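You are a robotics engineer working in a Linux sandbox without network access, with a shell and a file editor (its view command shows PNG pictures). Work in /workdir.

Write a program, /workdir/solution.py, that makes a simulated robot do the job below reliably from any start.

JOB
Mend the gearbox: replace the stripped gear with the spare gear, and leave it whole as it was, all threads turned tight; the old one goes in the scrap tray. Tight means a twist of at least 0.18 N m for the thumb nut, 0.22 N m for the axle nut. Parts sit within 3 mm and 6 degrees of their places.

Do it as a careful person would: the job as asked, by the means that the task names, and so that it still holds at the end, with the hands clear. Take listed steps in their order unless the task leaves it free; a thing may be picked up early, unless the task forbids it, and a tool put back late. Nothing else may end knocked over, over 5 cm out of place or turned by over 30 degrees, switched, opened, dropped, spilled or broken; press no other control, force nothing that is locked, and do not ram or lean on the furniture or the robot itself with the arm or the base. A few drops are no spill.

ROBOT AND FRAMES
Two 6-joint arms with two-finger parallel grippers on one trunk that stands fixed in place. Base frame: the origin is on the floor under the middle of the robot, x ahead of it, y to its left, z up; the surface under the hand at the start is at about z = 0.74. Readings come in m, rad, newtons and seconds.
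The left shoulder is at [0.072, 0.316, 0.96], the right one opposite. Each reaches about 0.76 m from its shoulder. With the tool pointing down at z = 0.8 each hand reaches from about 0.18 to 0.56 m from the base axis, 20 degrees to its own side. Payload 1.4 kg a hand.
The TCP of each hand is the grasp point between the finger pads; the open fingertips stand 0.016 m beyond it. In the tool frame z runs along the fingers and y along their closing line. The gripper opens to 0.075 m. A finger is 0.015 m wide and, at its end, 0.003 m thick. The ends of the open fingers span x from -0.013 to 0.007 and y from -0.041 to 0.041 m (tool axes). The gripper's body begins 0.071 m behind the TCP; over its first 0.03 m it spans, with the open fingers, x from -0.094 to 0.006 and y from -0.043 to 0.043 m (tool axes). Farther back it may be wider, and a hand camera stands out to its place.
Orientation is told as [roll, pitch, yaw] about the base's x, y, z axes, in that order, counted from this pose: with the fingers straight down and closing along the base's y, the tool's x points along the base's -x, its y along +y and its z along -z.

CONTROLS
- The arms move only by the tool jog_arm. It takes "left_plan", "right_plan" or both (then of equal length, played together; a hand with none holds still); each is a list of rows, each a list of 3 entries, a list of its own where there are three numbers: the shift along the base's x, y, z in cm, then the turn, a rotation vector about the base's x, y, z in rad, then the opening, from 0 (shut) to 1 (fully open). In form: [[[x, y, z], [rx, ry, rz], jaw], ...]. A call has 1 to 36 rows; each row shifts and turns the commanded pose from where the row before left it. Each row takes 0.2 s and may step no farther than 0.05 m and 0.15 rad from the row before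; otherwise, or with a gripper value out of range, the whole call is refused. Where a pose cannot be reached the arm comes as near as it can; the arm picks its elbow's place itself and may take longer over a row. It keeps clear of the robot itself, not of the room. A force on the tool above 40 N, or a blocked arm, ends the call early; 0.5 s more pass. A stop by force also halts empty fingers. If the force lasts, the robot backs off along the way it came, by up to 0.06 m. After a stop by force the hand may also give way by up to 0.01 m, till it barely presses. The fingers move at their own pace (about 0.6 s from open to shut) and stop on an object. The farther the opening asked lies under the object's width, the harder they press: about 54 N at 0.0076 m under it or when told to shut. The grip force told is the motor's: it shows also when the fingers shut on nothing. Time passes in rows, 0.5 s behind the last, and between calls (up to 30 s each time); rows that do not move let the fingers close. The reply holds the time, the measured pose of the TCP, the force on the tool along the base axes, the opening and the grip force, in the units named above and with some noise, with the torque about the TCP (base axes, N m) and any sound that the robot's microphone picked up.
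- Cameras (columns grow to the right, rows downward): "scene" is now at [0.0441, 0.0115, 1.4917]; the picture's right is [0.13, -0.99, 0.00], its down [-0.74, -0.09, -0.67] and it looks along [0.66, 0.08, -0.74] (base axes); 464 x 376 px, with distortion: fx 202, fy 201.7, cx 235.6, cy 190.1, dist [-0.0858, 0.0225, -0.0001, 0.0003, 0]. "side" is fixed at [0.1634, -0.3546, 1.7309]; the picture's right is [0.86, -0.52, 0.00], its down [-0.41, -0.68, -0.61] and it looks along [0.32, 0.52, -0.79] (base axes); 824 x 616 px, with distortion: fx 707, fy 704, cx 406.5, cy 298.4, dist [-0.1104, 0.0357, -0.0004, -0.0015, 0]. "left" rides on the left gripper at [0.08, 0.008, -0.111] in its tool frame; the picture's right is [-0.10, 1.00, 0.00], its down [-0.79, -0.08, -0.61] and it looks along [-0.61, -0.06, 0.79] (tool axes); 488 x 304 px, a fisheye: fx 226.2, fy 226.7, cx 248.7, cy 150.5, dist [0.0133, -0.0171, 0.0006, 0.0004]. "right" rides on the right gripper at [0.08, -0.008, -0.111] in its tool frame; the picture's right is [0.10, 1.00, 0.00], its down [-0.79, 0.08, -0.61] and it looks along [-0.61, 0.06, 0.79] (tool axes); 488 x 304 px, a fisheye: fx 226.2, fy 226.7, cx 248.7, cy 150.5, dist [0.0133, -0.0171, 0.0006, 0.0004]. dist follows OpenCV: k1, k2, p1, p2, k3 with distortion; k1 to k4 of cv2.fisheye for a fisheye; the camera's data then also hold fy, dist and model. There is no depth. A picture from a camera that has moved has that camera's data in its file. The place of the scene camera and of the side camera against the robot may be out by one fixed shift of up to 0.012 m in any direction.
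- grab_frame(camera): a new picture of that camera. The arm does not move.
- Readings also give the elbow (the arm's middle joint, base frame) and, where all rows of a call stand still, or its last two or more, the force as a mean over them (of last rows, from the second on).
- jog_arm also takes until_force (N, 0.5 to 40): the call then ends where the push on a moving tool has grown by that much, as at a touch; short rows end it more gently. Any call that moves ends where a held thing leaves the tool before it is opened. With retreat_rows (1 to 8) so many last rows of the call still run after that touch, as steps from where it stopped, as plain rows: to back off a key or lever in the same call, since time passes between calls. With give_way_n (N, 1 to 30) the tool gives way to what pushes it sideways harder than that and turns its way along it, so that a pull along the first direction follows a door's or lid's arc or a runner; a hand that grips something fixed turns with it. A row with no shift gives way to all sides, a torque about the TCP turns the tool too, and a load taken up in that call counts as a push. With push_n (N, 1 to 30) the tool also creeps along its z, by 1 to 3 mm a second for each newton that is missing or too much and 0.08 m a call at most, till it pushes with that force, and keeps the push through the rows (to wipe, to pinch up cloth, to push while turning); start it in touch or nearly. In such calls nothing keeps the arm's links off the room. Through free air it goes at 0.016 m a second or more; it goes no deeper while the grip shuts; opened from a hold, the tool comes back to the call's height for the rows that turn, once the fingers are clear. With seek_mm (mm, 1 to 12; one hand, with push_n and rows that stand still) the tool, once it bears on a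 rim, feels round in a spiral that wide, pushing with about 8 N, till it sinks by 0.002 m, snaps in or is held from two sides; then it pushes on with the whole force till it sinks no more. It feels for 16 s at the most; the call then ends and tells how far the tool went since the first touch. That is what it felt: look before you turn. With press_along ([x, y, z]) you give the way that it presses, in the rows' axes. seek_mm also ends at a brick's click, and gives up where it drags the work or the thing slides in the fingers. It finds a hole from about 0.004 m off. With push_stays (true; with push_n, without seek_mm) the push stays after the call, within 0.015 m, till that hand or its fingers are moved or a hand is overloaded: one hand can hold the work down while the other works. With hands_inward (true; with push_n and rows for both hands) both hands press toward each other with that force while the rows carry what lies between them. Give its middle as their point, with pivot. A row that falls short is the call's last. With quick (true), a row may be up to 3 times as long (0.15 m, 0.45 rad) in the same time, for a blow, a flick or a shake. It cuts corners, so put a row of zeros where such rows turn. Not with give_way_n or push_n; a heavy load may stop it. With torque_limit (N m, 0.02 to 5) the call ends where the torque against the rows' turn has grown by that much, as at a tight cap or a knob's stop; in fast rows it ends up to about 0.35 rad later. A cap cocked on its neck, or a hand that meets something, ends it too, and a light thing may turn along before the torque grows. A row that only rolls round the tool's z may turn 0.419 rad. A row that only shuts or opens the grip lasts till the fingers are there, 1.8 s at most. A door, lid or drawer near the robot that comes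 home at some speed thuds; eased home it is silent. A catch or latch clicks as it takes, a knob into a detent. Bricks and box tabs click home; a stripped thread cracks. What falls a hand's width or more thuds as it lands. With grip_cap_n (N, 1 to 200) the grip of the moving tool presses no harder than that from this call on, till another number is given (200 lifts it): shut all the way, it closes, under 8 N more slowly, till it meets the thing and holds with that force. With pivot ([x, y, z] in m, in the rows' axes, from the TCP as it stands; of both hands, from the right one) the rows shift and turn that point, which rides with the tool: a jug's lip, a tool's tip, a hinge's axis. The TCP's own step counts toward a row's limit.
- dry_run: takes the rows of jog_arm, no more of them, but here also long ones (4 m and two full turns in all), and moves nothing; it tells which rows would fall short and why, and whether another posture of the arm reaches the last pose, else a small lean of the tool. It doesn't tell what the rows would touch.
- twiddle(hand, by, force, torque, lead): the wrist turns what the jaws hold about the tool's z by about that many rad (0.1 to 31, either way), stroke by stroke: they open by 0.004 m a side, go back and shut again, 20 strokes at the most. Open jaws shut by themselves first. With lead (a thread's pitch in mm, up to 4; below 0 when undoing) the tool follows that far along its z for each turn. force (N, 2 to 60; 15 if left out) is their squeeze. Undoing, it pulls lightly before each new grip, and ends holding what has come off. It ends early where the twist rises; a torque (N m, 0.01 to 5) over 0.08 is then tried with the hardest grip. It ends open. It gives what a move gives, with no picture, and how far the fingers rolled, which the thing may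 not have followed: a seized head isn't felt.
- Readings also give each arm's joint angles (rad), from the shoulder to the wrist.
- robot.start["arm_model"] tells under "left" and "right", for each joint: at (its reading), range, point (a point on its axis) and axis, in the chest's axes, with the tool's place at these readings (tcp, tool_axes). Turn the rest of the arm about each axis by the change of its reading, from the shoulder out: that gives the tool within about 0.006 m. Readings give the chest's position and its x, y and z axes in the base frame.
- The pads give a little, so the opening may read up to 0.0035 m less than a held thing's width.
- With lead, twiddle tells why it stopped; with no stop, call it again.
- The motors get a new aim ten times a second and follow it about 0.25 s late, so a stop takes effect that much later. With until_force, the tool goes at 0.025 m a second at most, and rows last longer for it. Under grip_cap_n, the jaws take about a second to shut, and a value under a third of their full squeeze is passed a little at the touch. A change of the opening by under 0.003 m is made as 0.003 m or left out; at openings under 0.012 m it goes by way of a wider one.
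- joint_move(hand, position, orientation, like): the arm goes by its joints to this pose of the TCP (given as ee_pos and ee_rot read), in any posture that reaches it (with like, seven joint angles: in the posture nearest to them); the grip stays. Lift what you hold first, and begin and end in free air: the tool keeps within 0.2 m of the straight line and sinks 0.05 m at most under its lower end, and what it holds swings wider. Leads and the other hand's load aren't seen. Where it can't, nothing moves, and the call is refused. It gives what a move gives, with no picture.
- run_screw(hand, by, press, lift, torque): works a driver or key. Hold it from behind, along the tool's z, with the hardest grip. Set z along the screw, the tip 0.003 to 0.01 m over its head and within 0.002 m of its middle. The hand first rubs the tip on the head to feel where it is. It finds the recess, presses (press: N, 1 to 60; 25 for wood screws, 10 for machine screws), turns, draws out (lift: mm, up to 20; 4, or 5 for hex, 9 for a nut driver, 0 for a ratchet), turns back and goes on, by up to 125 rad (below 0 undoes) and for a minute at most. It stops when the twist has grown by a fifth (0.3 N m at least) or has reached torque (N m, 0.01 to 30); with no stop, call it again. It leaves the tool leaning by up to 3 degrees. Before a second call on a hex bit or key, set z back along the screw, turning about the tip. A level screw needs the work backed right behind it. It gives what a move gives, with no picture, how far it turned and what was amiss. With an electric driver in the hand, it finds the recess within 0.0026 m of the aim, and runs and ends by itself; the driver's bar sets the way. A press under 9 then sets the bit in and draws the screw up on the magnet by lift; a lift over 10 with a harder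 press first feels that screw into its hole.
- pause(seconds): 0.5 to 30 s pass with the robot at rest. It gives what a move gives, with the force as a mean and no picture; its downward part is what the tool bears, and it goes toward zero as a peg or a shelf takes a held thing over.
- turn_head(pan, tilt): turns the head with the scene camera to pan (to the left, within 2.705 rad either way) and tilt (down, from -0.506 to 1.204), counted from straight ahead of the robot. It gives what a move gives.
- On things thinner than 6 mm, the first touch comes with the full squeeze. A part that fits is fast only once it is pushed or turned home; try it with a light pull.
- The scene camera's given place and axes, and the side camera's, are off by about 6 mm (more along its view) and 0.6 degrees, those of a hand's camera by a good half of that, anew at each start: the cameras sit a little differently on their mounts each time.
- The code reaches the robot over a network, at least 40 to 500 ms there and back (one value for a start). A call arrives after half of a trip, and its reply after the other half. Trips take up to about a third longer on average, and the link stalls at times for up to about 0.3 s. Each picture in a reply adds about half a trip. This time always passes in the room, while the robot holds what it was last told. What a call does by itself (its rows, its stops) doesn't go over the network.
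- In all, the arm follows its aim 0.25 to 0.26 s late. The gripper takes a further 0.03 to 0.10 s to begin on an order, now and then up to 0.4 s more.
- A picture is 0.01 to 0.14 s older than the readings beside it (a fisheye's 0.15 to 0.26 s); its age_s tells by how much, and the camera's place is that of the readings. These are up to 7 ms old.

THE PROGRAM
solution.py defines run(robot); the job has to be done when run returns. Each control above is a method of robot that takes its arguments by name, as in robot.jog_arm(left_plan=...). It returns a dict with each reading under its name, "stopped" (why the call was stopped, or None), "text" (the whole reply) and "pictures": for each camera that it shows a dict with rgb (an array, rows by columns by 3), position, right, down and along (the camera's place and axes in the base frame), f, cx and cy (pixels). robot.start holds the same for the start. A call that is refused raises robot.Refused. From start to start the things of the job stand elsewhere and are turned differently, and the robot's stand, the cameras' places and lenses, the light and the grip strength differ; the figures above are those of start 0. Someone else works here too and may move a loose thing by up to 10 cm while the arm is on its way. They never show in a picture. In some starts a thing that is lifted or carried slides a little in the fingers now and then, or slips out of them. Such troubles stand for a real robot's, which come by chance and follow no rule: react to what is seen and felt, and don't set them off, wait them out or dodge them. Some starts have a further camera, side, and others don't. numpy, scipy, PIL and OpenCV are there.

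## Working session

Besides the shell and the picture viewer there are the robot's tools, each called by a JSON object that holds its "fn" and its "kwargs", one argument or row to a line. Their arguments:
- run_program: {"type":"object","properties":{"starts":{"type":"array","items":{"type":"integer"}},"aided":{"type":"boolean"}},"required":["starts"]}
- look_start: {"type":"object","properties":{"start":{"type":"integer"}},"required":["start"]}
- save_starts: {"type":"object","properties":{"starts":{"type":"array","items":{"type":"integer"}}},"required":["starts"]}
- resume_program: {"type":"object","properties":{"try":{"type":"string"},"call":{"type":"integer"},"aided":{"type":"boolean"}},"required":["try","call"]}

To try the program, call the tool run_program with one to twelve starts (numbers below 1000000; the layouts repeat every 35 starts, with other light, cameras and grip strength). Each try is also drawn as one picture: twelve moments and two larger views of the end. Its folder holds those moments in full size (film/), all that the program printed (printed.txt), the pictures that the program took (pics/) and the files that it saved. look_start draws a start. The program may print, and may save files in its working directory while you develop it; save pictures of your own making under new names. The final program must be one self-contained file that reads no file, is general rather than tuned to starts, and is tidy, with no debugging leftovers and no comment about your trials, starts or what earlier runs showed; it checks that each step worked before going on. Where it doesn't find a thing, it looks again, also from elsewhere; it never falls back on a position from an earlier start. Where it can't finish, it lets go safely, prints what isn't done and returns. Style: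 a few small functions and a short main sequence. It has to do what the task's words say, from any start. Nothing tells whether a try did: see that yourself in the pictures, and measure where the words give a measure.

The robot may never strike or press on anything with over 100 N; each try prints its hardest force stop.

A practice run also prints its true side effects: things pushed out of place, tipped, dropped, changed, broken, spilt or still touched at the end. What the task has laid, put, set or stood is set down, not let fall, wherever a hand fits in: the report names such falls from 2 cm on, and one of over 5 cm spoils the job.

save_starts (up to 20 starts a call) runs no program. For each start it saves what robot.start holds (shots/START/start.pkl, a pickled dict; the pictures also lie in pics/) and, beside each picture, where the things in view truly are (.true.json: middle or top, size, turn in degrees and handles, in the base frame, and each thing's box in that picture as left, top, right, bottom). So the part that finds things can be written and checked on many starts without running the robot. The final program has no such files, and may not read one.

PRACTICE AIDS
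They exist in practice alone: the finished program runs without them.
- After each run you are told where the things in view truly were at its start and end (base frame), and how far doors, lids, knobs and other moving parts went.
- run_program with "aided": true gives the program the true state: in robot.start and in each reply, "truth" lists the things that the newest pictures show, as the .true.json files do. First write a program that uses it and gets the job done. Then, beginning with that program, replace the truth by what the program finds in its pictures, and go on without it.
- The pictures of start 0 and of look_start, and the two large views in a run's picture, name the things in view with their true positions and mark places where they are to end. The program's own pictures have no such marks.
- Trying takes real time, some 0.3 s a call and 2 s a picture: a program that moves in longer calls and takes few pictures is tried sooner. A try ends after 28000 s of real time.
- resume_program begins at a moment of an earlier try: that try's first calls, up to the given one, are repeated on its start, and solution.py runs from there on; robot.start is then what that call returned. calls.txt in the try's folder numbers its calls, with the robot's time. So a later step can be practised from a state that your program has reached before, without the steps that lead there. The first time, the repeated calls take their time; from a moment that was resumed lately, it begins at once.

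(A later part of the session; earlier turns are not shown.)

View /workdir/tmp/a.png

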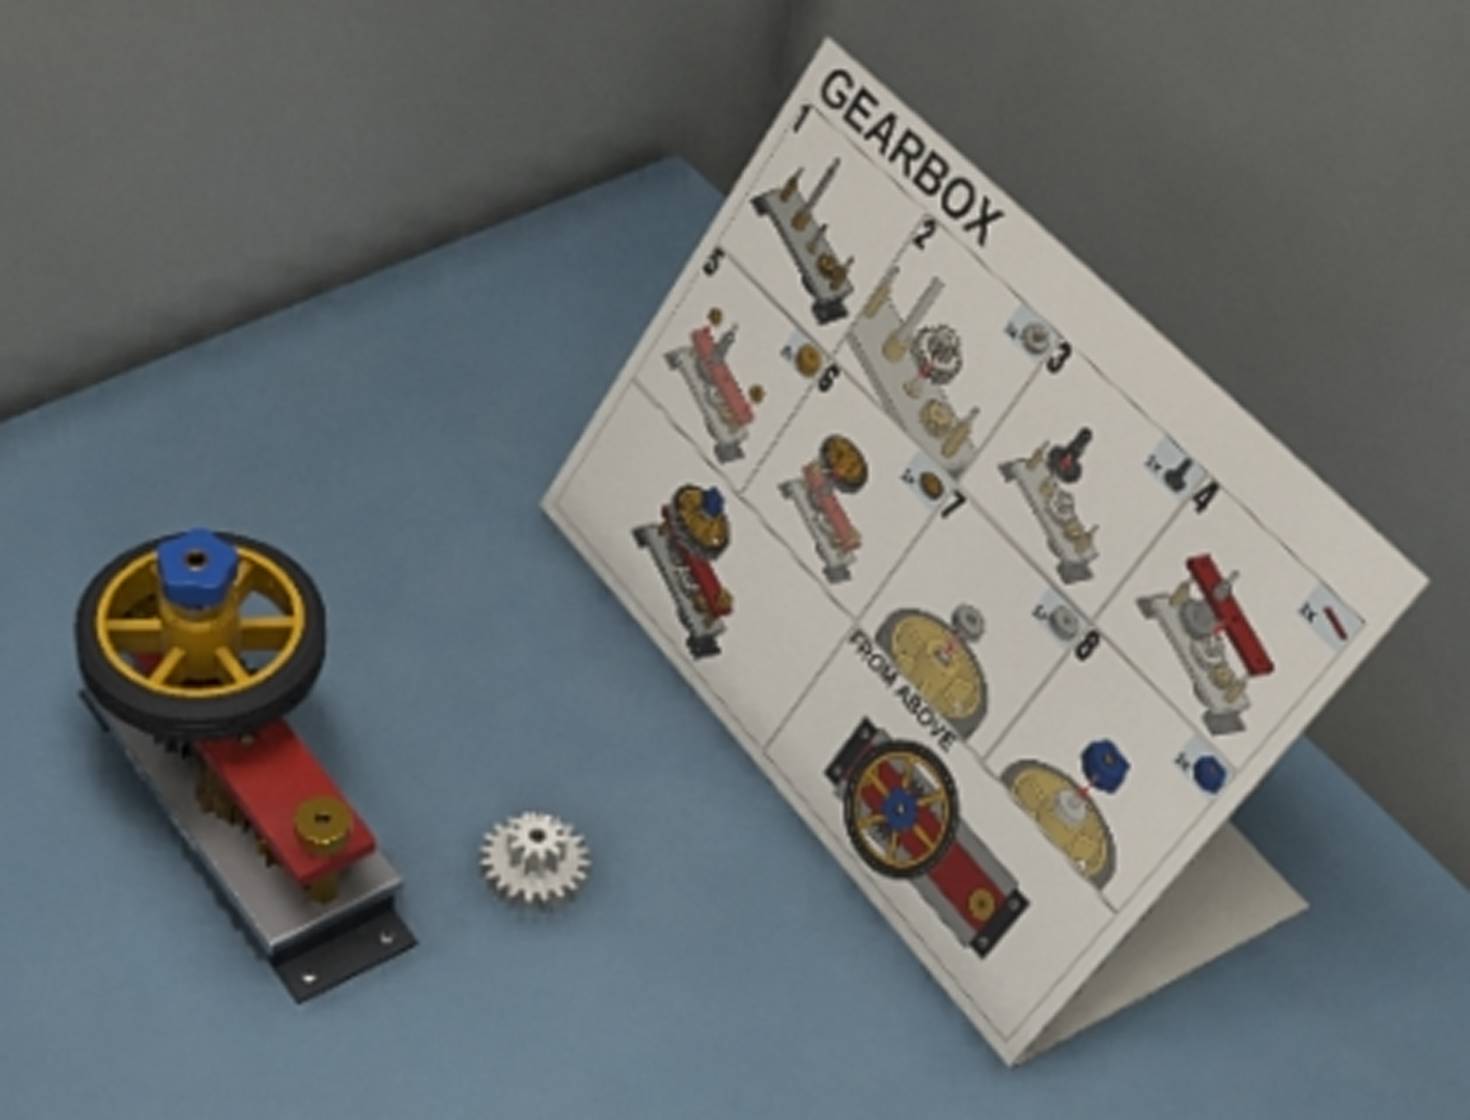

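```bash
cd /workdir; cat > tools_list2.py <<'E'
import pickle,json,glob,numpy as np
for s in range(35):
    d=pickle.load(open(f'shots/{s}/start.pkl','rb'))
    th={}
    for f in glob.glob(f'shots/{s}/pics/*.true.json'):
        for t in json.load(open(f))['things']:
            if 'centre' in t: th[t['name']]=t
    g=lambda n:(th[n]['centre'][:2],th[n]['yaw']) if n in th else None
    print(s,'ax',g('axle nut'),'z',th['axle nut']['centre'][2],'spare',g('spare gear'),'tray',g('scrap tray'),'leaf',g('leaflet'),'L',d['left_ee_pos'][:2],'R',d['right_ee_pos'][:2],[n for n in th if n not in('axle nut','spare gear','scrap tray','leaflet','bearing bridge','drive wheel','output gear','spacer','stripped gear','thumb nut')], list(d['pictures']),np.round(d['pictures']['scene']['position'],2))
E
python3 tools_list2.py; python3 -c "
import cv2,numpy as np
for name,cam,sz in (('scene','scene',(348,282)),('side','side',(348,260))):
  for part in (0,1):
    ims=[cv2.resize(cv2.imread(f'shots/{s}/pics/000_{cam}.png'),sz,interpolation=cv2.INTER_AREA) if s<35 else np.zeros((sz[1],sz[0],3),np.uint8) for s in range(part*20,part*20+20)]
    for i,im in enumerate(ims): cv2.putText(im,str(i+part*20),(5,20),0,0.7,(0,255,255),2)
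    cv2.imwrite(f'tmp/all_{name}{part}.png',np.vstack([np.hstack(ims[r*5:r*5+5]) for r in range(4)]))
"
```

```text
0 ax ([0.507, 0.35], -90.0) z 0.891 spare ([0.614, 0.213], -5.0) tray ([0.54, -0.203], -88.0) leaf None L [0.1881, 0.5218] R [0.3991, -0.3048] [] ['scene', 'right', 'left', 'side'] [0.04 0.01 1.49]
1 ax ([0.457, 0.35], -90.0) z 0.891 spare ([0.388, 0.234], -78.0) tray ([0.618, -0.167], -106.0) leaf None L [0.1741, 0.531] R [0.4004, -0.2981] [] ['scene', 'right', 'left', 'side'] [0.04 0.01 1.48]
2 ax ([0.457, 0.35], -90.0) z 0.891 spare ([0.601, 0.185], -179.0) tray ([0.584, -0.185], -65.0) leaf None L [0.1837, 0.5253] R [0.398, -0.3019] [] ['scene', 'right', 'left', 'side'] [0.03 0.02 1.47]
3 ax ([0.457, 0.4], -90.0) z 0.891 spare ([0.459, 0.18], -82.0) tray ([0.589, -0.101], -124.0) leaf None L [0.1617, 0.5346] R [0.3993, -0.2966] [] ['scene', 'right', 'left', 'side'] [0.03 0.02 1.48]
4 ax ([0.507, 0.25], -90.0) z 0.891 spare ([0.633, 0.081], -140.0) tray ([0.625, -0.177], -107.0) leaf None L [0.3995, 0.2956] R [0.3976, -0.3005] [] ['scene', 'right', 'left', 'side'] [0.04 0.02 1.49]
5 ax ([0.457, 0.35], -90.0) z 0.891 spare ([0.443, 0.128], -30.0) tray ([0.598, -0.053], -88.0) leaf None L [0.1742, 0.5297] R [0.3994, -0.2979] [] ['scene', 'right', 'left', 'side'] [0.02 0.   1.46]
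6 ax ([0.457, 0.25], -90.0) z 0.891 spare ([0.334, 0.198], 144.0) tray ([0.474, -0.041], 86.0) leaf ([0.774, -0.044], -70.0) L [0.4014, 0.2989] R [0.3976, -0.2982] [] ['scene', 'right', 'left', 'side'] [0.02 0.02 1.47]
7 ax ([0.457, 0.35], -90.0) z 0.891 spare ([0.474, 0.105], 133.0) tray None leaf None L [0.168, 0.5326] R [0.3989, -0.3021] [] ['scene', 'right', 'left', 'side'] [0.05 0.01 1.5 ]
8 ax ([0.507, 0.25], -90.0) z 0.891 spare ([0.619, 0.119], 88.0) tray ([0.628, -0.15], -106.0) leaf None L [0.3997, 0.3002] R [0.399, -0.299] [] ['scene', 'right', 'left', 'side'] [0.03 0.03 1.48]
9 ax ([0.507, 0.15], -90.0) z 0.891 spare ([0.685, 0.093], 82.0) tray ([0.491, -0.151], -175.0) leaf None L [0.3997, 0.2962] R [0.3991, -0.3005] [] ['scene', 'right', 'left', 'side'] [ 0.04 -0.01  1.48]
10 ax ([0.457, 0.35], -90.0) z 0.891 spare ([0.532, 0.148], -83.0) tray ([0.55, -0.09], -61.0) leaf None L [0.1765, 0.5288] R [0.4003, -0.2976] [] ['scene', 'right', 'left', 'side'] [0.05 0.03 1.5 ]
11 ax ([0.507, 0.25], -90.0) z 0.891 spare ([0.403, 0.156], -5.0) tray ([0.603, -0.067], -38.0) leaf None L [0.3999, 0.2974] R [0.3984, -0.2966] [] ['scene', 'right', 'left', 'side'] [0.04 0.01 1.49]
12 ax ([0.457, 0.3], -90.0) z 0.891 spare ([0.625, 0.154], 139.0) tray ([0.513, -0.202], -80.0) leaf ([0.847, 0.231], -89.0) L [0.3987, 0.3039] R [0.3981, -0.3018] [] ['scene', 'right', 'left', 'side'] [0.04 0.02 1.49]
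13 ax ([0.507, 0.25], -90.0) z 0.891 spare ([0.616, 0.068], 104.0) tray ([0.505, -0.188], -108.0) leaf None L [0.3983, 0.3007] R [0.398, -0.3028] [] ['scene', 'right', 'left', 'side'] [0.02 0.02 1.47]
14 ax ([0.457, 0.3], -90.0) z 0.891 spare ([0.555, 0.181], -102.0) tray ([0.567, -0.194], -58.0) leaf ([0.743, 0.24], -79.0) L [0.4003, 0.296] R [0.3991, -0.3044] [] ['scene', 'right', 'left', 'side'] [0.02 0.02 1.47]
15 ax ([0.457, 0.25], -90.0) z 0.891 spare ([0.599, 0.049], 1.0) tray ([0.48, -0.238], -60.0) leaf None L [0.3988, 0.3051] R [0.4002, -0.3061] [] ['scene', 'right', 'left', 'side'] [0.03 0.01 1.48]
16 ax ([0.507, 0.3], -90.0) z 0.891 spare ([0.516, -0.016], 25.0) tray ([0.539, -0.163], -122.0) leaf None L [0.3996, 0.3023] R [0.3888, -0.3026] [] ['scene', 'right', 'left', 'side'] [0.04 0.02 1.49]
17 ax ([0.457, 0.25], -90.0) z 0.891 spare ([0.339, 0.182], -68.0) tray ([0.557, -0.217], -91.0) leaf ([0.78, 0.182], -99.0) L [0.4004, 0.3018] R [0.3993, -0.3018] [] ['scene', 'right', 'left', 'side'] [0.03 0.01 1.48]
18 ax ([0.507, 0.35], -90.0) z 0.891 spare ([0.595, 0.124], 154.0) tray ([0.689, -0.165], -105.0) leaf None L [0.1941, 0.5205] R [0.4003, -0.296] [] ['scene', 'right', 'left', 'side'] [0.03 0.01 1.48]
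19 ax ([0.457, 0.3], -90.0) z 0.891 spare ([0.539, 0.047], -142.0) tray ([0.491, -0.196], -66.0) leaf ([0.788, 0.234], -90.0) L [0.3989, 0.297] R [0.3988, -0.2941] [] ['scene', 'right', 'left', 'side'] [0.05 0.01 1.5 ]
20 ax ([0.507, 0.3], -90.0) z 0.891 spare ([0.4, 0.271], -35.0) tray ([0.652, -0.146], -122.0) leaf ([0.827, 0.182], -83.0) L [0.4004, 0.3038] R [0.3985, -0.3048] [] ['scene', 'right', 'left', 'side'] [ 0.03 -0.01  1.48]
21 ax ([0.457, 0.35], -90.0) z 0.891 spare ([0.631, 0.232], 122.0) tray ([0.607, 0.019], -154.0) leaf None L [0.1685, 0.5337] R [0.3983, -0.3017] [] ['scene', 'right', 'left', 'side'] [0.05 0.03 1.5 ]
22 ax ([0.507, 0.3], -90.0) z 0.891 spare ([0.628, 0.185], 32.0) tray ([0.615, -0.064], -5.0) leaf None L [0.3987, 0.2997] R [0.3998, -0.3025] [] ['scene', 'right', 'left', 'side'] [0.03 0.01 1.48]
23 ax ([0.507, 0.25], -90.0) z 0.891 spare ([0.619, 0.079], 50.0) tray ([0.605, -0.082], 47.0) leaf None L [0.3987, 0.2985] R [0.3937, -0.2987] [] ['scene', 'right', 'left', 'side'] [0.04 0.   1.49]
24 ax ([0.507, 0.25], -90.0) z 0.891 spare ([0.582, 0.112], -63.0) tray ([0.52, -0.306], -84.0) leaf None L [0.3997, 0.3021] R [0.3993, -0.3026] [] ['scene', 'right', 'left', 'side'] [ 0.04 -0.01  1.48]
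25 ax ([0.457, 0.35], -90.0) z 0.891 spare ([0.546, 0.277], -91.0) tray ([0.483, -0.12], -109.0) leaf None L [0.1683, 0.5321] R [0.3999, -0.2948] [] ['scene', 'right', 'left', 'side'] [0.03 0.01 1.48]
26 ax ([0.507, 0.25], -90.0) z 0.891 spare ([0.617, 0.124], 61.0) tray ([0.722, -0.186], -76.0) leaf ([0.828, 0.192], -99.0) L [0.3982, 0.3045] R [0.3944, -0.3006] [] ['scene', 'right', 'left', 'side'] [0.05 0.01 1.51]
27 ax ([0.507, 0.25], -90.0) z 0.891 spare ([0.369, 0.21], -133.0) tray ([0.56, -0.273], -85.0) leaf ([0.803, 0.115], -77.0) L [0.396, 0.2973] R [0.3983, -0.3018] [] ['scene', 'right', 'left', 'side'] [ 0.03 -0.    1.48]
28 ax ([0.507, 0.25], -90.0) z 0.891 spare ([0.632, 0.095], 170.0) tray ([0.645, -0.184], -73.0) leaf None L [0.3983, 0.2992] R [0.399, -0.307] [] ['scene', 'right', 'left', 'side'] [0.04 0.01 1.48]
29 ax ([0.507, 0.25], -90.0) z 0.891 spare ([0.602, 0.059], 27.0) tray ([0.496, -0.277], -73.0) leaf None L [0.3925, 0.3024] R [0.3997, -0.303] [] ['scene', 'right', 'left', 'side'] [ 0.04 -0.02  1.49]
30 ax ([0.457, 0.3], -90.0) z 0.891 spare ([0.453, 0.061], -51.0) tray ([0.58, -0.1], -77.0) leaf ([0.803, 0.128], -90.0) L [0.3981, 0.3008] R [0.3987, -0.3025] [] ['scene', 'right', 'left', 'side'] [0.03 0.01 1.47]
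31 ax ([0.457, 0.35], -90.0) z 0.891 spare ([0.363, 0.174], 175.0) tray ([0.55, -0.023], -94.0) leaf None L [0.165, 0.5345] R [0.3998, -0.2986] [] ['scene', 'right', 'left', 'side'] [0.03 0.03 1.48]
32 ax ([0.507, 0.3], -90.0) z 0.891 spare ([0.429, 0.14], 107.0) tray ([0.539, -0.161], -72.0) leaf ([0.831, 0.231], -80.0) L [0.3977, 0.2961] R [0.3991, -0.297] [] ['scene', 'right', 'left', 'side'] [0.03 0.   1.48]
33 ax ([0.457, 0.3], -90.0) z 0.891 spare ([0.544, 0.337], 65.0) tray ([0.668, -0.217], -87.0) leaf ([0.779, 0.17], -99.0) L [0.3982, 0.3072] R [0.3982, -0.3024] [] ['scene', 'right', 'left', 'side'] [0.03 0.   1.48]
34 ax ([0.457, 0.3], -90.0) z 0.891 spare ([0.639, 0.26], 93.0) tray ([0.546, -0.186], -85.0) leaf None L [0.3996, 0.3073] R [0.398, -0.3031] [] ['scene', 'right', 'left', 'side'] [0.05 0.01 1.49]
```

View /workdir/tmp/all_scene0.png

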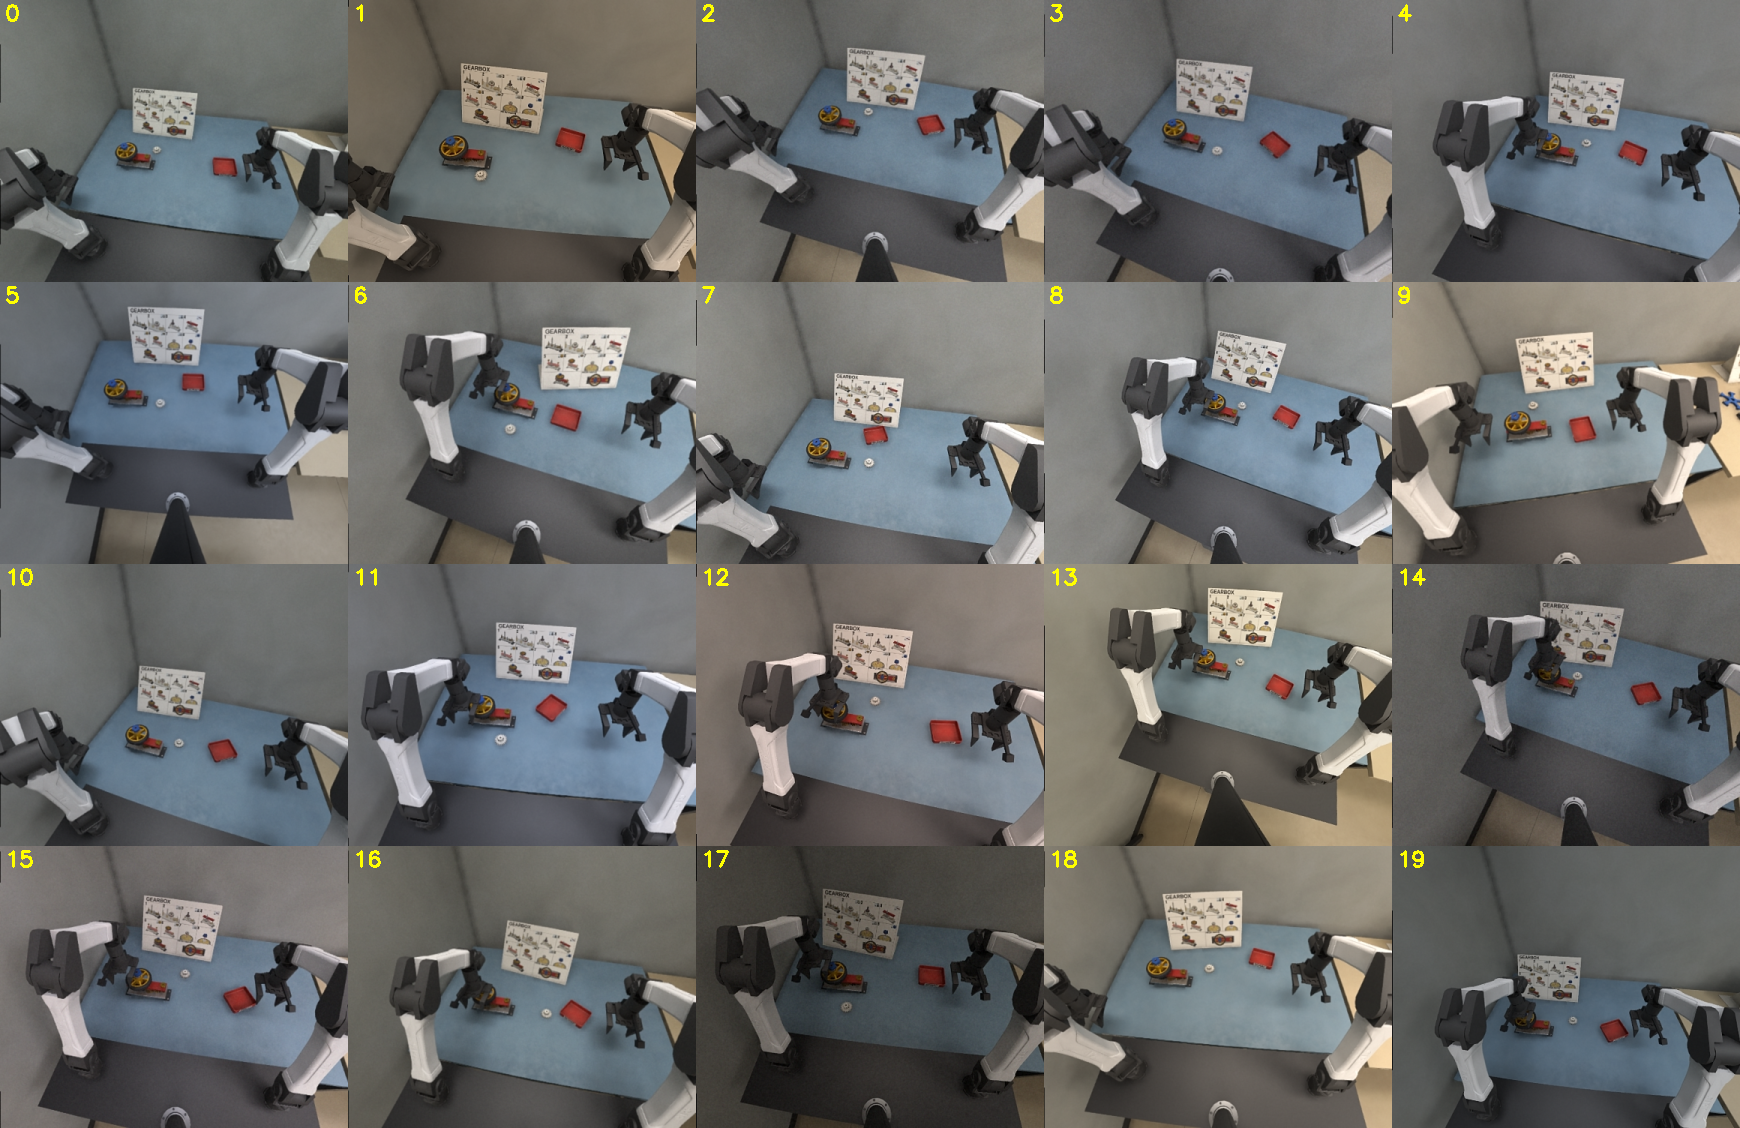

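View /workdir/tmp/all_side0.png

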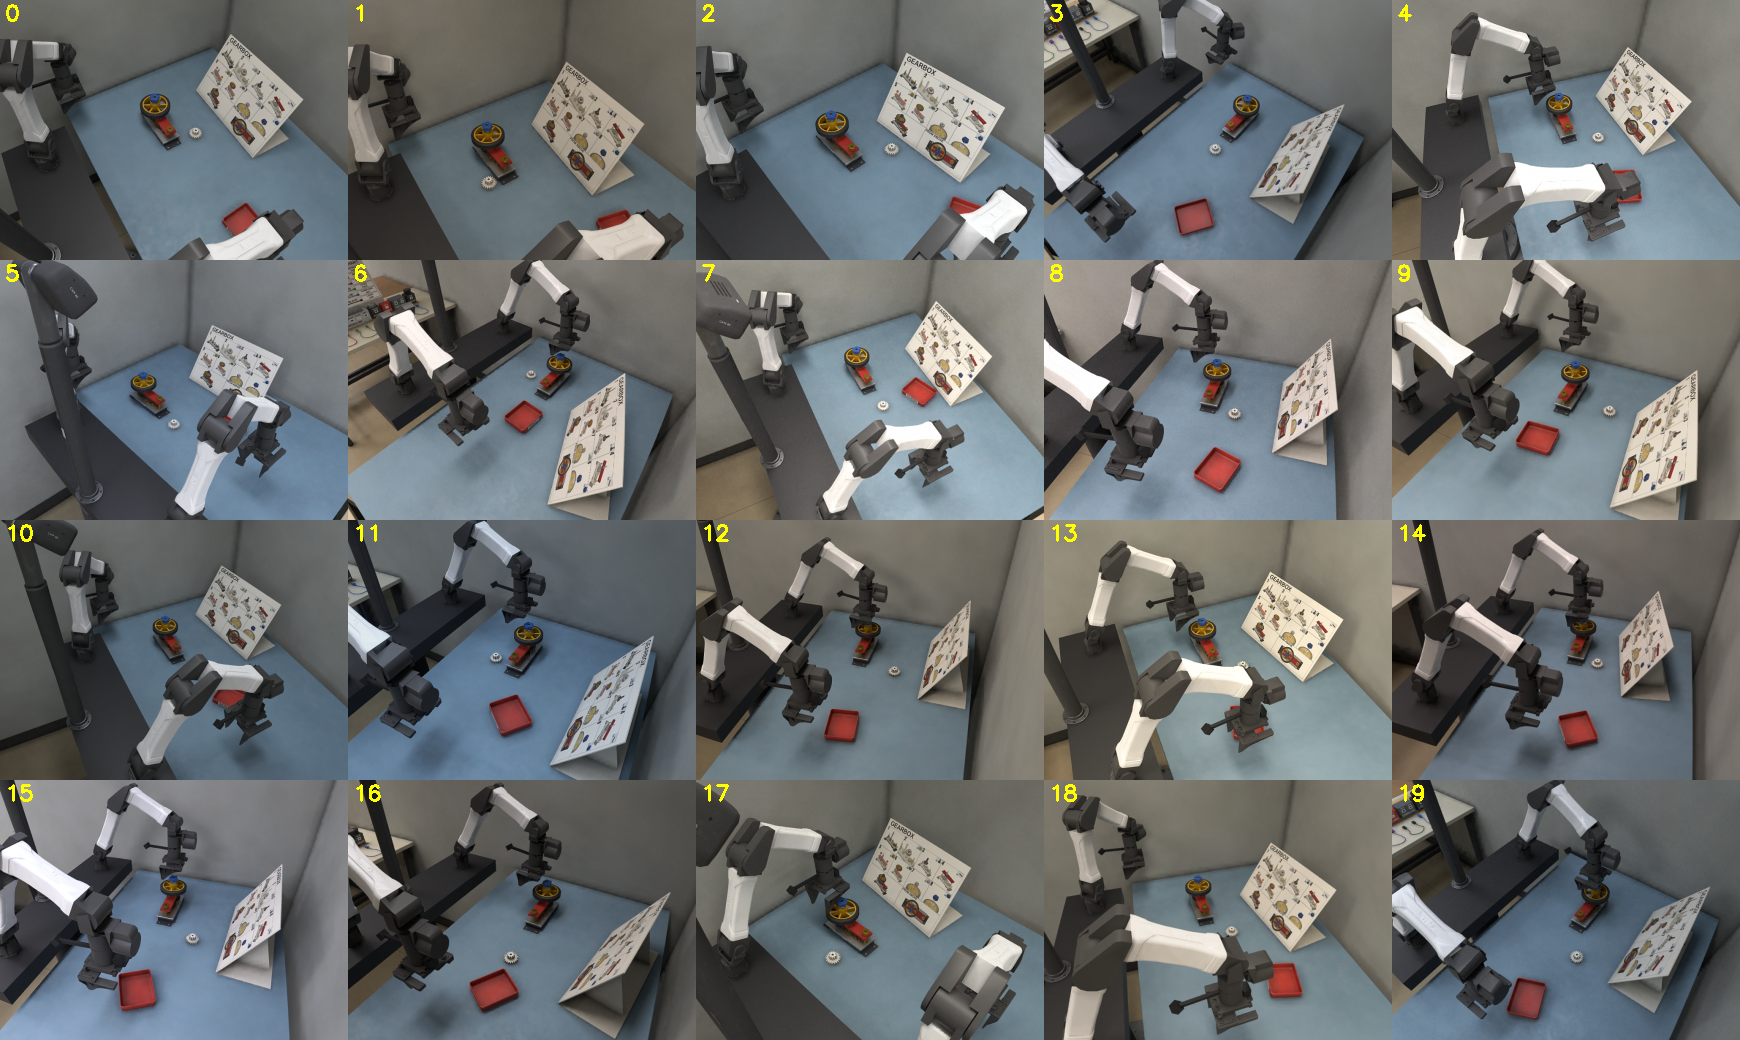

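```bash
cd /workdir; cat > solution.py <<'E'
import numpy as np, time, pickle
from scipy.spatial.transform import Rotation as Rot
def run(robot):
    s=robot.start
    print([m for m in dir(robot) if not m.startswith('_')])
    print(s.get('truth'))
    st={'r':s}
    def go(hand,p,rpy=(0,0,0),jaw=1.0):
        r=st['r']
        p0=np.array(r[hand+'_ee_pos']);R0=Rot.from_euler('xyz',r[hand+'_ee_rot'])
        d=np.array(p)-p0; w=(Rot.from_euler('xyz',rpy)*R0.inv()).as_rotvec()
        n=int(max(np.linalg.norm(d)/0.03,np.linalg.norm(w)/0.12))+1
        rows=[[list(d*100/n),list(w/n),jaw]]*n
        t=time.time()
        r=robot.jog_arm(**{hand+'_plan':rows}); st['r']=r
        print('GO',p,rpy,'real',time.time()-t,list(r.keys()),list(r['pictures'].keys()))
        print(r['text'])
        return r
    def grab(c):
        t=time.time()
        r=robot.grab_frame(camera=c)
        print('GRAB',time.time()-t,list(r.keys()),r['text'])
    go('left',[0.19,0.52,0.96])
    go('left',[0.40,0.35,0.96])
    grab('left')
    go('left',[0.507,0.35,0.94])
    grab('left')
    go('left',[0.507,0.25,0.94])
    go('left',[0.507,0.23,0.87])
    grab('left')
    go('left',[0.43,0.2,0.87])
    go('left',[0.43,0.3,0.80],(0,-0.7,0))
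    grab('left')
    go('left',[0.40,0.3,0.95],(0,0,0))
    go('left',[0.60,0.213,0.9],(0,0,0))
    go('left',[0.60,0.213,0.8],(0,0,0))
    grab('left')
    print(st['r'].get('truth'))
E
```

```text
(no output)
```

{"fn": "run_program", "kwargs": {
  "starts": [0],
  "aided": true
}}

```text
start 0: the program ran to its end; ended at 18 s after 15 calls; force stops 0; side effects: none; picture: runs/003_start0/film.png
truly, at the start (base frame, m): spare gear middle [0.614, 0.213, 0.754], turned -5.0 degrees; output gear middle [0.507, 0.35, 0.827], turned -90.0 degrees; drive wheel middle [0.507, 0.35, 0.854], turned -90.0 degrees; bearing bridge middle [0.507, 0.317, 0.809], turned -90.0 degrees; spacer middle [0.507, 0.35, 0.877], turned -90.0 degrees; thumb nut middle [0.507, 0.398, 0.821], turned -90.0 degrees; thumb nut middle [0.507, 0.237, 0.821], turned -90.0 degrees; axle nut middle [0.507, 0.35, 0.891], turned -90.0 degrees; stripped gear middle [0.507, 0.307, 0.786], turned -90.0 degrees; scrap tray top [0.54, -0.203, 0.744], turned -88.0 degrees; scrap tray middle [0.54, -0.203, 0.754], turned -88.0 degrees
truly, at the end (base frame, m): spare gear middle [0.614, 0.213, 0.754], turned -5.0 degrees; output gear middle [0.507, 0.35, 0.827], turned -89.0 degrees; drive wheel middle [0.507, 0.35, 0.854], turned -88.0 degrees; bearing bridge middle [0.507, 0.317, 0.809], turned -90.0 degrees; spacer middle [0.507, 0.35, 0.877], turned -90.0 degrees; thumb nut middle [0.507, 0.398, 0.821], turned -90.0 degrees; thumb nut middle [0.507, 0.237, 0.821], turned -90.0 degrees; axle nut middle [0.507, 0.35, 0.891], turned -90.0 degrees; stripped gear middle [0.507, 0.307, 0.786], turned -90.0 degrees; scrap tray top [0.54, -0.203, 0.744], turned -88.0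 degrees; scrap tray middle [0.54, -0.203, 0.754], turned -88.0 degrees; leaflet middle [0.844, 0.204, 0.873], turned -92.0 degrees
ft_gripper_force: 0.1
left_joint angles: [0.084, 0.977, 0.0, 0.604, 1.508, 1.562, 0.056]
left_elbow: [0.2982, 0.2801, 1.1069]
left hand out of reach, approached as far as the arm can: row 1 (row 1: joint 4 at its end (1 is at the shoulder); short by 0.01 m and 0.017 rad)
right_ee_pos: [0.3991, -0.3048, 0.8831]
right_ee_rot: [-0.007, -0.015, 0.009]
right_wrist_force: [-0.3, -0.6, -0.2]
right_torque: [0.03, 0.02, 0.02]
right_width: 0.075
right_gripper_force: 0.1
right_joint angles: [-0.009, 0.463, 0.0, 1.639, 1.025, 1.578, -0.017]
right_elbow: [0.1982, -0.3009, 1.1962]
left joints allow a turn about the tool's z of: [2.094, -1.92]
chest position: [0.0002, -0.0, 0.96]
chest axes: [[1.0, 0.0, 0.0], [0.0, 1.0, 0.0], [0.0, 0.0, 1.0]]
head pan, tilt: [0.127, 0.836]
GRAB 0.4653451442718506 ['stopped', 'text', 'taken', 'truth', 'pictures'] taken
[{'name': 'spare gear', 'centre': [0.614, 0.213, 0.754], 'size': [0.054, 0.054, 0.029], 'yaw': -5.0, 'tilt': 0, 'foot_top_z': [0.74, 0.769]}, {'name': 'output gear', 'centre': [0.507, 0.35, 0.827], 'size': [0.064, 0.064, 0.078], 'yaw': -89.0, 'tilt': 0, 'foot_top_z': [0.788, 0.866]}, {'name': 'drive wheel', 'centre': [0.507, 0.35, 0.854], 'size': [0.118, 0.12, 0.036], 'yaw': -88.0, 'tilt': 0, 'foot_top_z': [0.836, 0.872]}, {'name': 'bearing bridge', 'centre': [0.507, 0.317, 0.809], 'size': [0.189, 0.042, 0.01], 'yaw': -90.0, 'tilt': 0, 'foot_top_z': [0.804, 0.814]}, {'name': 'spacer', 'centre': [0.507, 0.35, 0.877], 'size': [0.029, 0.029, 0.009], 'yaw': -90.0, 'tilt': 0, 'foot_top_z': [0.873, 0.882]}, {'name': 'thumb nut', 'centre': [0.507, 0.398, 0.821], 'size': [0.026, 0.026, 0.015], 'yaw': -90.0, 'tilt': 0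, 'foot_top_z': [0.814, 0.829]}, {'name': 'thumb nut', 'centre': [0.507, 0.237, 0.821], 'size': [0.026, 0.026, 0.015], 'yaw': -90.0, 'tilt': 0, 'foot_top_z': [0.814, 0.829]}, {'name': 'axle nut', 'centre': [0.507, 0.35, 0.891], 'size': [0.037, 0.039, 0.019], 'yaw': -90.0, 'tilt': 0, 'foot_top_z': [0.882, 0.901]}, {'name': 'stripped gear', 'centre': [0.507, 0.307, 0.786], 'size': [0.054, 0.054, 0.029], 'yaw': -90.0, 'tilt': 0, 'foot_top_z': [0.772, 0.801]}, {'name': 'scrap tray', 'top': [0.54, -0.203, 0.744], 'size': [0.116, 0.096], 'yaw': -88.0}, {'name': 'scrap tray', 'centre': [0.54, -0.203, 0.754], 'size': [0.13, 0.11, 0.028], 'yaw': -88.0, 'tilt': 0, 'foot_top_z': [0.74, 0.768]}, {'name': 'leaflet', 'centre': [0.844, 0.204, 0.873], 'size': [0.42, 0.193, 0.265], 'yaw': -92.0, 'tilt': 0, 'foot_top_z': [0.74, 1.005]}]
```

```bash
cd /workdir; ls runs/003_start0 runs/003_start0/*/; cat runs/003_start0/calls.txt | cut -c1-200; grep -v '^right\|^chest\|^head' runs/003_start0/printed.txt | cut -c1-260 | head -150
```

```text
runs/003_start0:
calls.txt
film
film.png
pics
printed.txt
solution.py

runs/003_start0/film/:
00_0s.png
01_0s.png
02_6s.png
03_6s.png
04_6s.png
05_13s.png
06_13s.png
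07_18s.png
08_18s.png
09_18s.png
10_18s.png
11_18s.png

runs/003_start0/pics/:
000_left.json
000_left.png
000_right.json
000_right.png
000_scene.json
000_scene.png
000_side.json
000_side.png
003_left.json
003_left.png
006_left.json
006_left.png
009_left.json
009_left.png
013_left.json
013_left.png
017_left.json
017_left.png
1 1.2 s jog_arm
2 4.0 s jog_arm
3 4.2 s grab_frame
4 5.6 s jog_arm
5 5.9 s grab_frame
6 6.9 s jog_arm
7 8.7 s jog_arm
8 8.9 s grab_frame
9 10.5 s jog_arm
10 12.6 s jog_arm
11 12.8 s grab_frame
12 15.1 s jog_arm
13 16.6 s jog_arm
14 17.5 s jog_arm
15 17.7 s grab_frame
['Refused', 'start']
[{'name': 'spare gear', 'centre': [0.614, 0.213, 0.754], 'size': [0.054, 0.054, 0.029], 'yaw': -5.0, 'tilt': 0, 'foot_top_z': [0.74, 0.769]}, {'name': 'output gear', 'centre': [0.507, 0.35, 0.827], 'size': [0.064, 0.064, 0.078], 'yaw': -90.0, 'tilt': 0, 'foot_
GO [0.19, 0.52, 0.96] (0, 0, 0) real 0.5935735702514648 ['stopped', 'text', 'time_s', 'left_ee_pos', 'left_ee_rot', 'left_wrist_force', 'left_torque', 'left_width', 'left_gripper_force', 'left_joint angles', 'left_elbow', 'right_ee_pos', 'right_ee_rot', 'right
time_s: 1.2
left_ee_pos: [0.1922, 0.5242, 0.951]
left_ee_rot: [0.006, -0.007, 0.014]
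left_wrist_force: [0.2, -0.8, -1.2]
left_torque: [0.04, -0.03, 0.02]
left_width: 0.075
left_gripper_force: 0.1
left_joint angles: [-0.906, 0.051, 0.0, 1.887, 1.194, 1.569, -0.894]
left_elbow: [0.0809, 0.3261, 1.224]
left joints allow a turn about the tool's z of: [1.047, -3.142]
GO [0.4, 0.35, 0.96] (0, 0, 0) real 1.2339401245117188 ['stopped', 'text', 'time_s', 'left_ee_pos', 'left_ee_rot', 'left_wrist_force', 'left_torque', 'left_width', 'left_gripper_force', 'left_joint angles', 'left_elbow', 'right_ee_pos', 'right_ee_rot', 'right_
time_s: 4.0
left_ee_pos: [0.402, 0.346, 0.9698]
left_ee_rot: [-0.007, -0.03, -0.037]
left_wrist_force: [-3.5, -0.1, -1.5]
left_torque: [-0.05, -0.01, -0.05]
left_width: 0.075
left_gripper_force: 0.0
left_joint angles: [-0.119, 0.429, 0.0, 1.337, 1.347, 1.559, -0.155]
left_elbow: [0.1889, 0.315, 1.2001]
left joints allow a turn about the tool's z of: [1.92, -2.269]
GRAB 0.5129411220550537 ['stopped', 'text', 'taken', 'truth', 'pictures'] taken
GO [0.507, 0.35, 0.94] (0, 0, 0) real 0.5786983966827393 ['stopped', 'text', 'time_s', 'left_ee_pos', 'left_ee_rot', 'left_wrist_force', 'left_torque', 'left_width', 'left_gripper_force', 'left_joint angles', 'left_elbow', 'left hand out of reach, approached a
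time_s: 5.6
left_ee_pos: [0.4707, 0.349, 0.9498]
left_ee_rot: [-0.009, -0.012, -0.002]
left_wrist_force: [-4.8, -0.1, -2.3]
left_torque: [-0.02, -0.04, -0.02]
left_width: 0.075
left_gripper_force: 0.0
left_joint angles: [-0.11, 0.782, 0.0, 0.855, 1.492, 1.56, -0.113]
left_elbow: [0.2651, 0.3232, 1.1471]
left hand out of reach, approached as far as the arm can: row 3 (row 3: joint 4 at its end (1 is at the shoulder); short by 0.01 m and 0.0 rad)
left joints allow a turn about the tool's z of: [1.92, -2.094]
GRAB 0.5355620384216309 ['stopped', 'text', 'taken', 'truth', 'pictures'] taken
GO [0.507, 0.25, 0.94] (0, 0, 0) real 0.46146607398986816 ['stopped', 'text', 'time_s', 'left_ee_pos', 'left_ee_rot', 'left_wrist_force', 'left_torque', 'left_width', 'left_gripper_force', 'left_joint angles', 'left_elbow', 'left hand out of reach, approached 
time_s: 6.9
left_ee_pos: [0.4746, 0.331, 0.9495]
left_ee_rot: [-0.007, -0.007, -0.009]
left_wrist_force: [-5.7, -0.7, -2.3]
left_torque: [0.01, -0.06, -0.05]
left_width: 0.075
left_gripper_force: 0.1
left_joint angles: [-0.07, 0.805, 0.0, 0.819, 1.513, 1.564, -0.079]
left_elbow: [0.2698, 0.3149, 1.1428]
left hand out of reach, approached as far as the arm can: row 1 (row 1: joint 4 at its end (1 is at the shoulder); short by 0.009 m and 0.0 rad)
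left joints allow a turn about the tool's z of: [2.094, -2.094]
GO [0.507, 0.23, 0.87] (0, 0, 0) real 0.7853507995605469 ['stopped', 'text', 'time_s', 'left_ee_pos', 'left_ee_rot', 'left_wrist_force', 'left_torque', 'left_width', 'left_gripper_force', 'left_joint angles', 'left_elbow', 'right_ee_pos', 'right_ee_rot', 'righ
time_s: 8.7
left_ee_pos: [0.4971, 0.2315, 0.8758]
left_ee_rot: [-0.002, 0.042, 0.0]
left_wrist_force: [-6.2, 0.4, 0.0]
left_torque: [-0.05, 0.06, -0.03]
left_width: 0.075
left_gripper_force: 0.1
left_joint angles: [0.14, 1.012, 0.0, 0.744, 1.428, 1.564, 0.138]
left_elbow: [0.302, 0.266, 1.1001]
left joints allow a turn about the tool's z of: [2.269, -1.92]
GRAB 0.4796159267425537 ['stopped', 'text', 'taken', 'truth', 'pictures'] taken
GO [0.43, 0.2, 0.87] (0, 0, 0) real 0.6782643795013428 ['stopped', 'text', 'time_s', 'left_ee_pos', 'left_ee_rot', 'left_wrist_force', 'left_torque', 'left_width', 'left_gripper_force', 'left_joint angles', 'left_elbow', 'right_ee_pos', 'right_ee_rot', 'right_
time_s: 10.5
left_ee_pos: [0.4318, 0.2001, 0.8537]
left_ee_rot: [0.009, 0.032, 0.007]
left_wrist_force: [3.6, -1.3, -0.1]
left_torque: [-0.04, 0.08, -0.05]
left_width: 0.075
left_gripper_force: 0.1
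left_joint angles: [0.236, 0.712, 0.0, 1.37, 1.093, 1.571, 0.243]
left_elbow: [0.2468, 0.255, 1.16]
left joints allow a turn about the tool's z of: [2.443, -1.745]
GO [0.43, 0.3, 0.8] (0, -0.7, 0) real 0.9021165370941162 ['stopped', 'text', 'time_s', 'left_ee_pos', 'left_ee_rot', 'left_wrist_force', 'left_torque', 'left_width', 'left_gripper_force', 'left_joint angles', 'left_elbow', 'right_ee_pos', 'right_ee_rot', 'righ
time_s: 12.6
left_ee_pos: [0.4176, 0.2999, 0.7902]
left_ee_rot: [-0.006, -0.652, 0.042]
left_wrist_force: [2.1, -0.1, -1.5]
left_torque: [-0.03, 0.04, 0.07]
left_width: 0.075
left_gripper_force: 0.1
left_joint angles: [0.007, 0.304, 0.0, 2.45, -0.264, 1.595, 0.038]
left_elbow: [0.1589, 0.2988, 1.2121]
left joints allow a turn about the tool's z of: [2.094, -2.094]
GRAB 0.5903189182281494 ['stopped', 'text', 'taken', 'truth', 'pictures'] taken
GO [0.4, 0.3, 0.95] (0, 0, 0) real 1.3144547939300537 ['stopped', 'text', 'time_s', 'left_ee_pos', 'left_ee_rot', 'left_wrist_force', 'left_torque', 'left_width', 'left_gripper_force', 'left_joint angles', 'left_elbow', 'right_ee_pos', 'right_ee_rot', 'right_w
time_s: 15.1
left_ee_pos: [0.4202, 0.2998, 0.9682]
left_ee_rot: [-0.007, -0.133, -0.007]
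left_wrist_force: [-3.4, -0.4, -2.7]
left_torque: [0.02, -0.06, 0.04]
left_width: 0.075
left_gripper_force: 0.0
left_joint angles: [-0.002, 0.387, 0.0, 1.393, 1.229, 1.564, -0.009]
left_elbow: [0.1798, 0.2997, 1.204]
left joints allow a turn about the tool's z of: [2.094, -2.094]
GO [0.6, 0.213, 0.9] (0, 0, 0) real 0.6349277496337891 ['stopped', 'text', 'time_s', 'left_ee_pos', 'left_ee_rot', 'left_wrist_force', 'left_torque', 'left_width', 'left_gripper_force', 'left_joint angles', 'left_elbow', 'left hand out of reach, approached as 
time_s: 16.6
left_ee_pos: [0.5061, 0.2623, 0.9376]
left_ee_rot: [-0.012, -0.077, -0.028]
left_wrist_force: [-5.9, 0.8, -2.0]
left_torque: [0.04, -0.06, -0.02]
left_width: 0.075
left_gripper_force: 0.0
left_joint angles: [0.077, 0.902, 0.0, 0.682, 1.48, 1.562, 0.049]
left_elbow: [0.286, 0.2829, 1.1239]
left hand out of reach, approached as far as the arm can: row 4 (row 4: joint 4 at its end (1 is at the shoulder); short by 0.007 m and 0.0 rad)
left joints allow a turn about the tool's z of: [2.094, -1.92]
GO [0.6, 0.213, 0.8] (0, 0, 0) real 0.3902156352996826 ['stopped', 'text', 'time_s', 'left_ee_pos', 'left_ee_rot', 'left_wrist_force', 'left_torque', 'left_width', 'left_gripper_force', 'left_joint angles', 'left_elbow', 'left hand out of reach, approached as 
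time_s: 17.5
left_ee_pos: [0.5114, 0.2583, 0.9226]
left_ee_rot: [-0.012, -0.052, -0.026]
left_wrist_force: [-3.6, 0.5, -1.0]
left_torque: [0.0, 0.02, -0.02]
left_width: 0.075
left_gripper_force: 0.1
left_joint angles: [0.084, 0.977, 0.0, 0.604, 1.508, 1.562, 0.056]
left_elbow: [0.2982, 0.2801, 1.1069]
left hand out of reach, approached as far as the arm can: row 1 (row 1: joint 4 at its end (1 is at the shoulder); short by 0.01 m and 0.017 rad)
left joints allow a turn about the tool's z of: [2.094, -1.92]
GRAB 0.4653451442718506 ['stopped', 'text', 'taken', 'truth', 'pictures'] taken
[{'name': 'spare gear', 'centre': [0.614, 0.213, 0.754], 'size': [0.054, 0.054, 0.029], 'yaw': -5.0, 'tilt': 0, 'foot_top_z': [0.74, 0.769]}, {'name': 'output gear', 'centre': [0.507, 0.35, 0.827], 'size': [0.064, 0.064, 0.078], 'yaw': -89.0, 'tilt': 0, 'foot_
```

View /workdir/runs/003_start0/film.png

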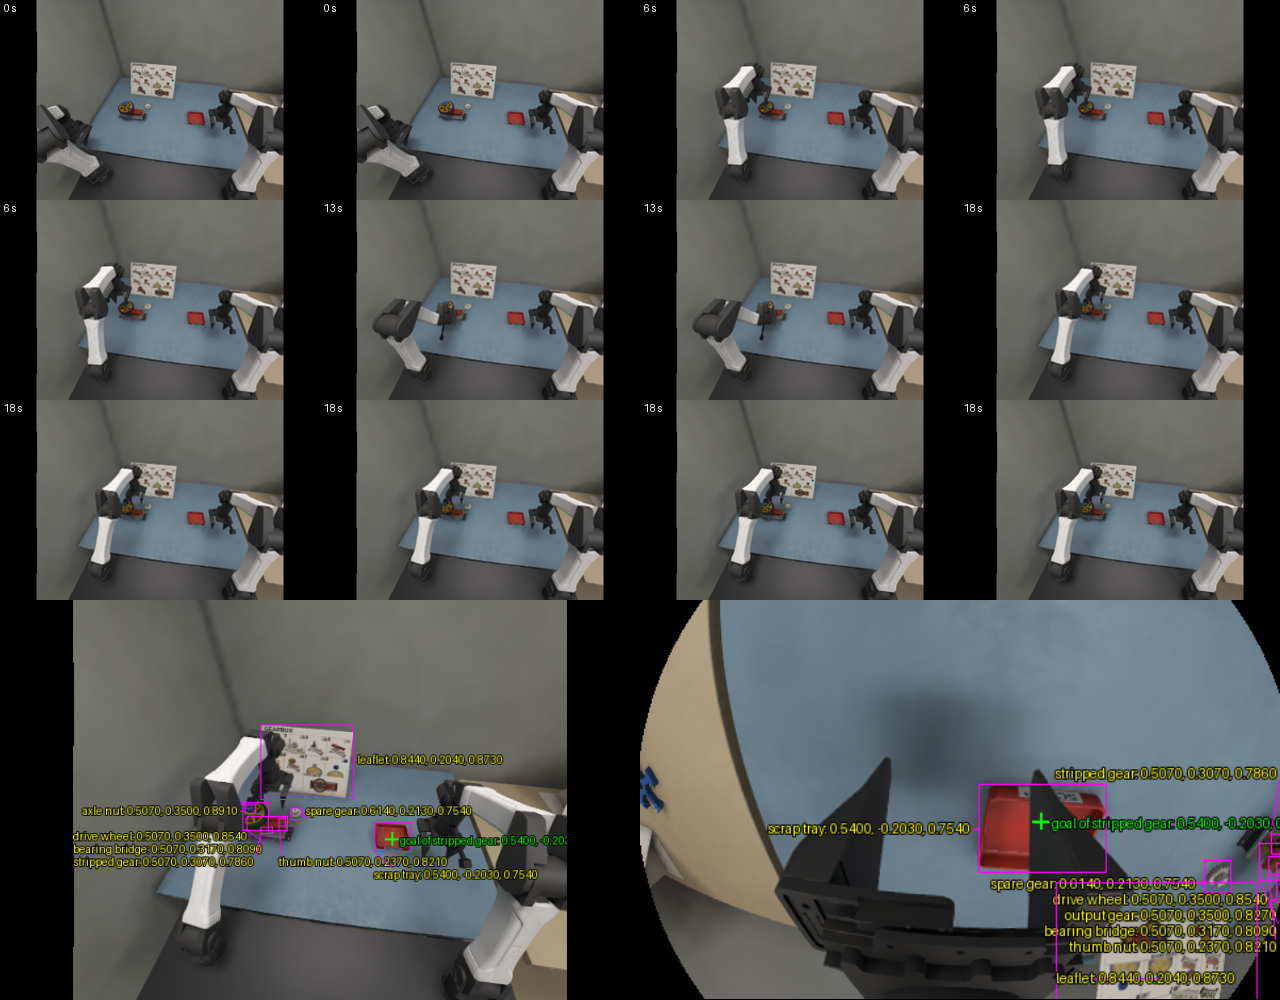

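```bash
cd /workdir; cat > mont.py <<'E'
import cv2,numpy as np,sys
def mont(files,out,cols=2,scale=1.0,rot=True,crop=None,labels=None):
    ims=[]
    for i,f in enumerate(files):
        im=cv2.imread(f) if isinstance(f,str) else f
        if rot and (not isinstance(f,str) or 'left' in f.split('/')[-1] or 'right' in f.split('/')[-1]): im=im[::-1,::-1]
        if crop: im=im[crop[1]:crop[3],crop[0]:crop[2]]
        im=cv2.resize(im,None,fx=scale,fy=scale,interpolation=cv2.INTER_CUBIC)
        lab=labels[i] if labels else (f.split('/')[-1][:-4] if isinstance(f,str) else str(i))
        cv2.putText(im,lab,(4,14),0,0.5,(0,255,255),1); ims.append(im)
    h=max(i.shape[0] for i in ims);w=max(i.shape[1] for i in ims)
    ims=[cv2.copyMakeBorder(i,0,h-i.shape[0],0,w-i.shape[1],0) for i in ims]
    while len(ims)%cols: ims.append(np.zeros_like(ims[0]))
    cv2.imwrite(out,np.vstack([np.hstack(ims[i:i+cols]) for i in range(0,len(ims),cols)]))
if __name__=='__main__':
    mont(sys.argv[3:],'tmp/a.png',int(sys.argv[1]),float(sys.argv[2]))
E
python3 mont.py 2 2 runs/003_start0/pics/{006,009,013,017}_left.png
```

```text
(no output)
```

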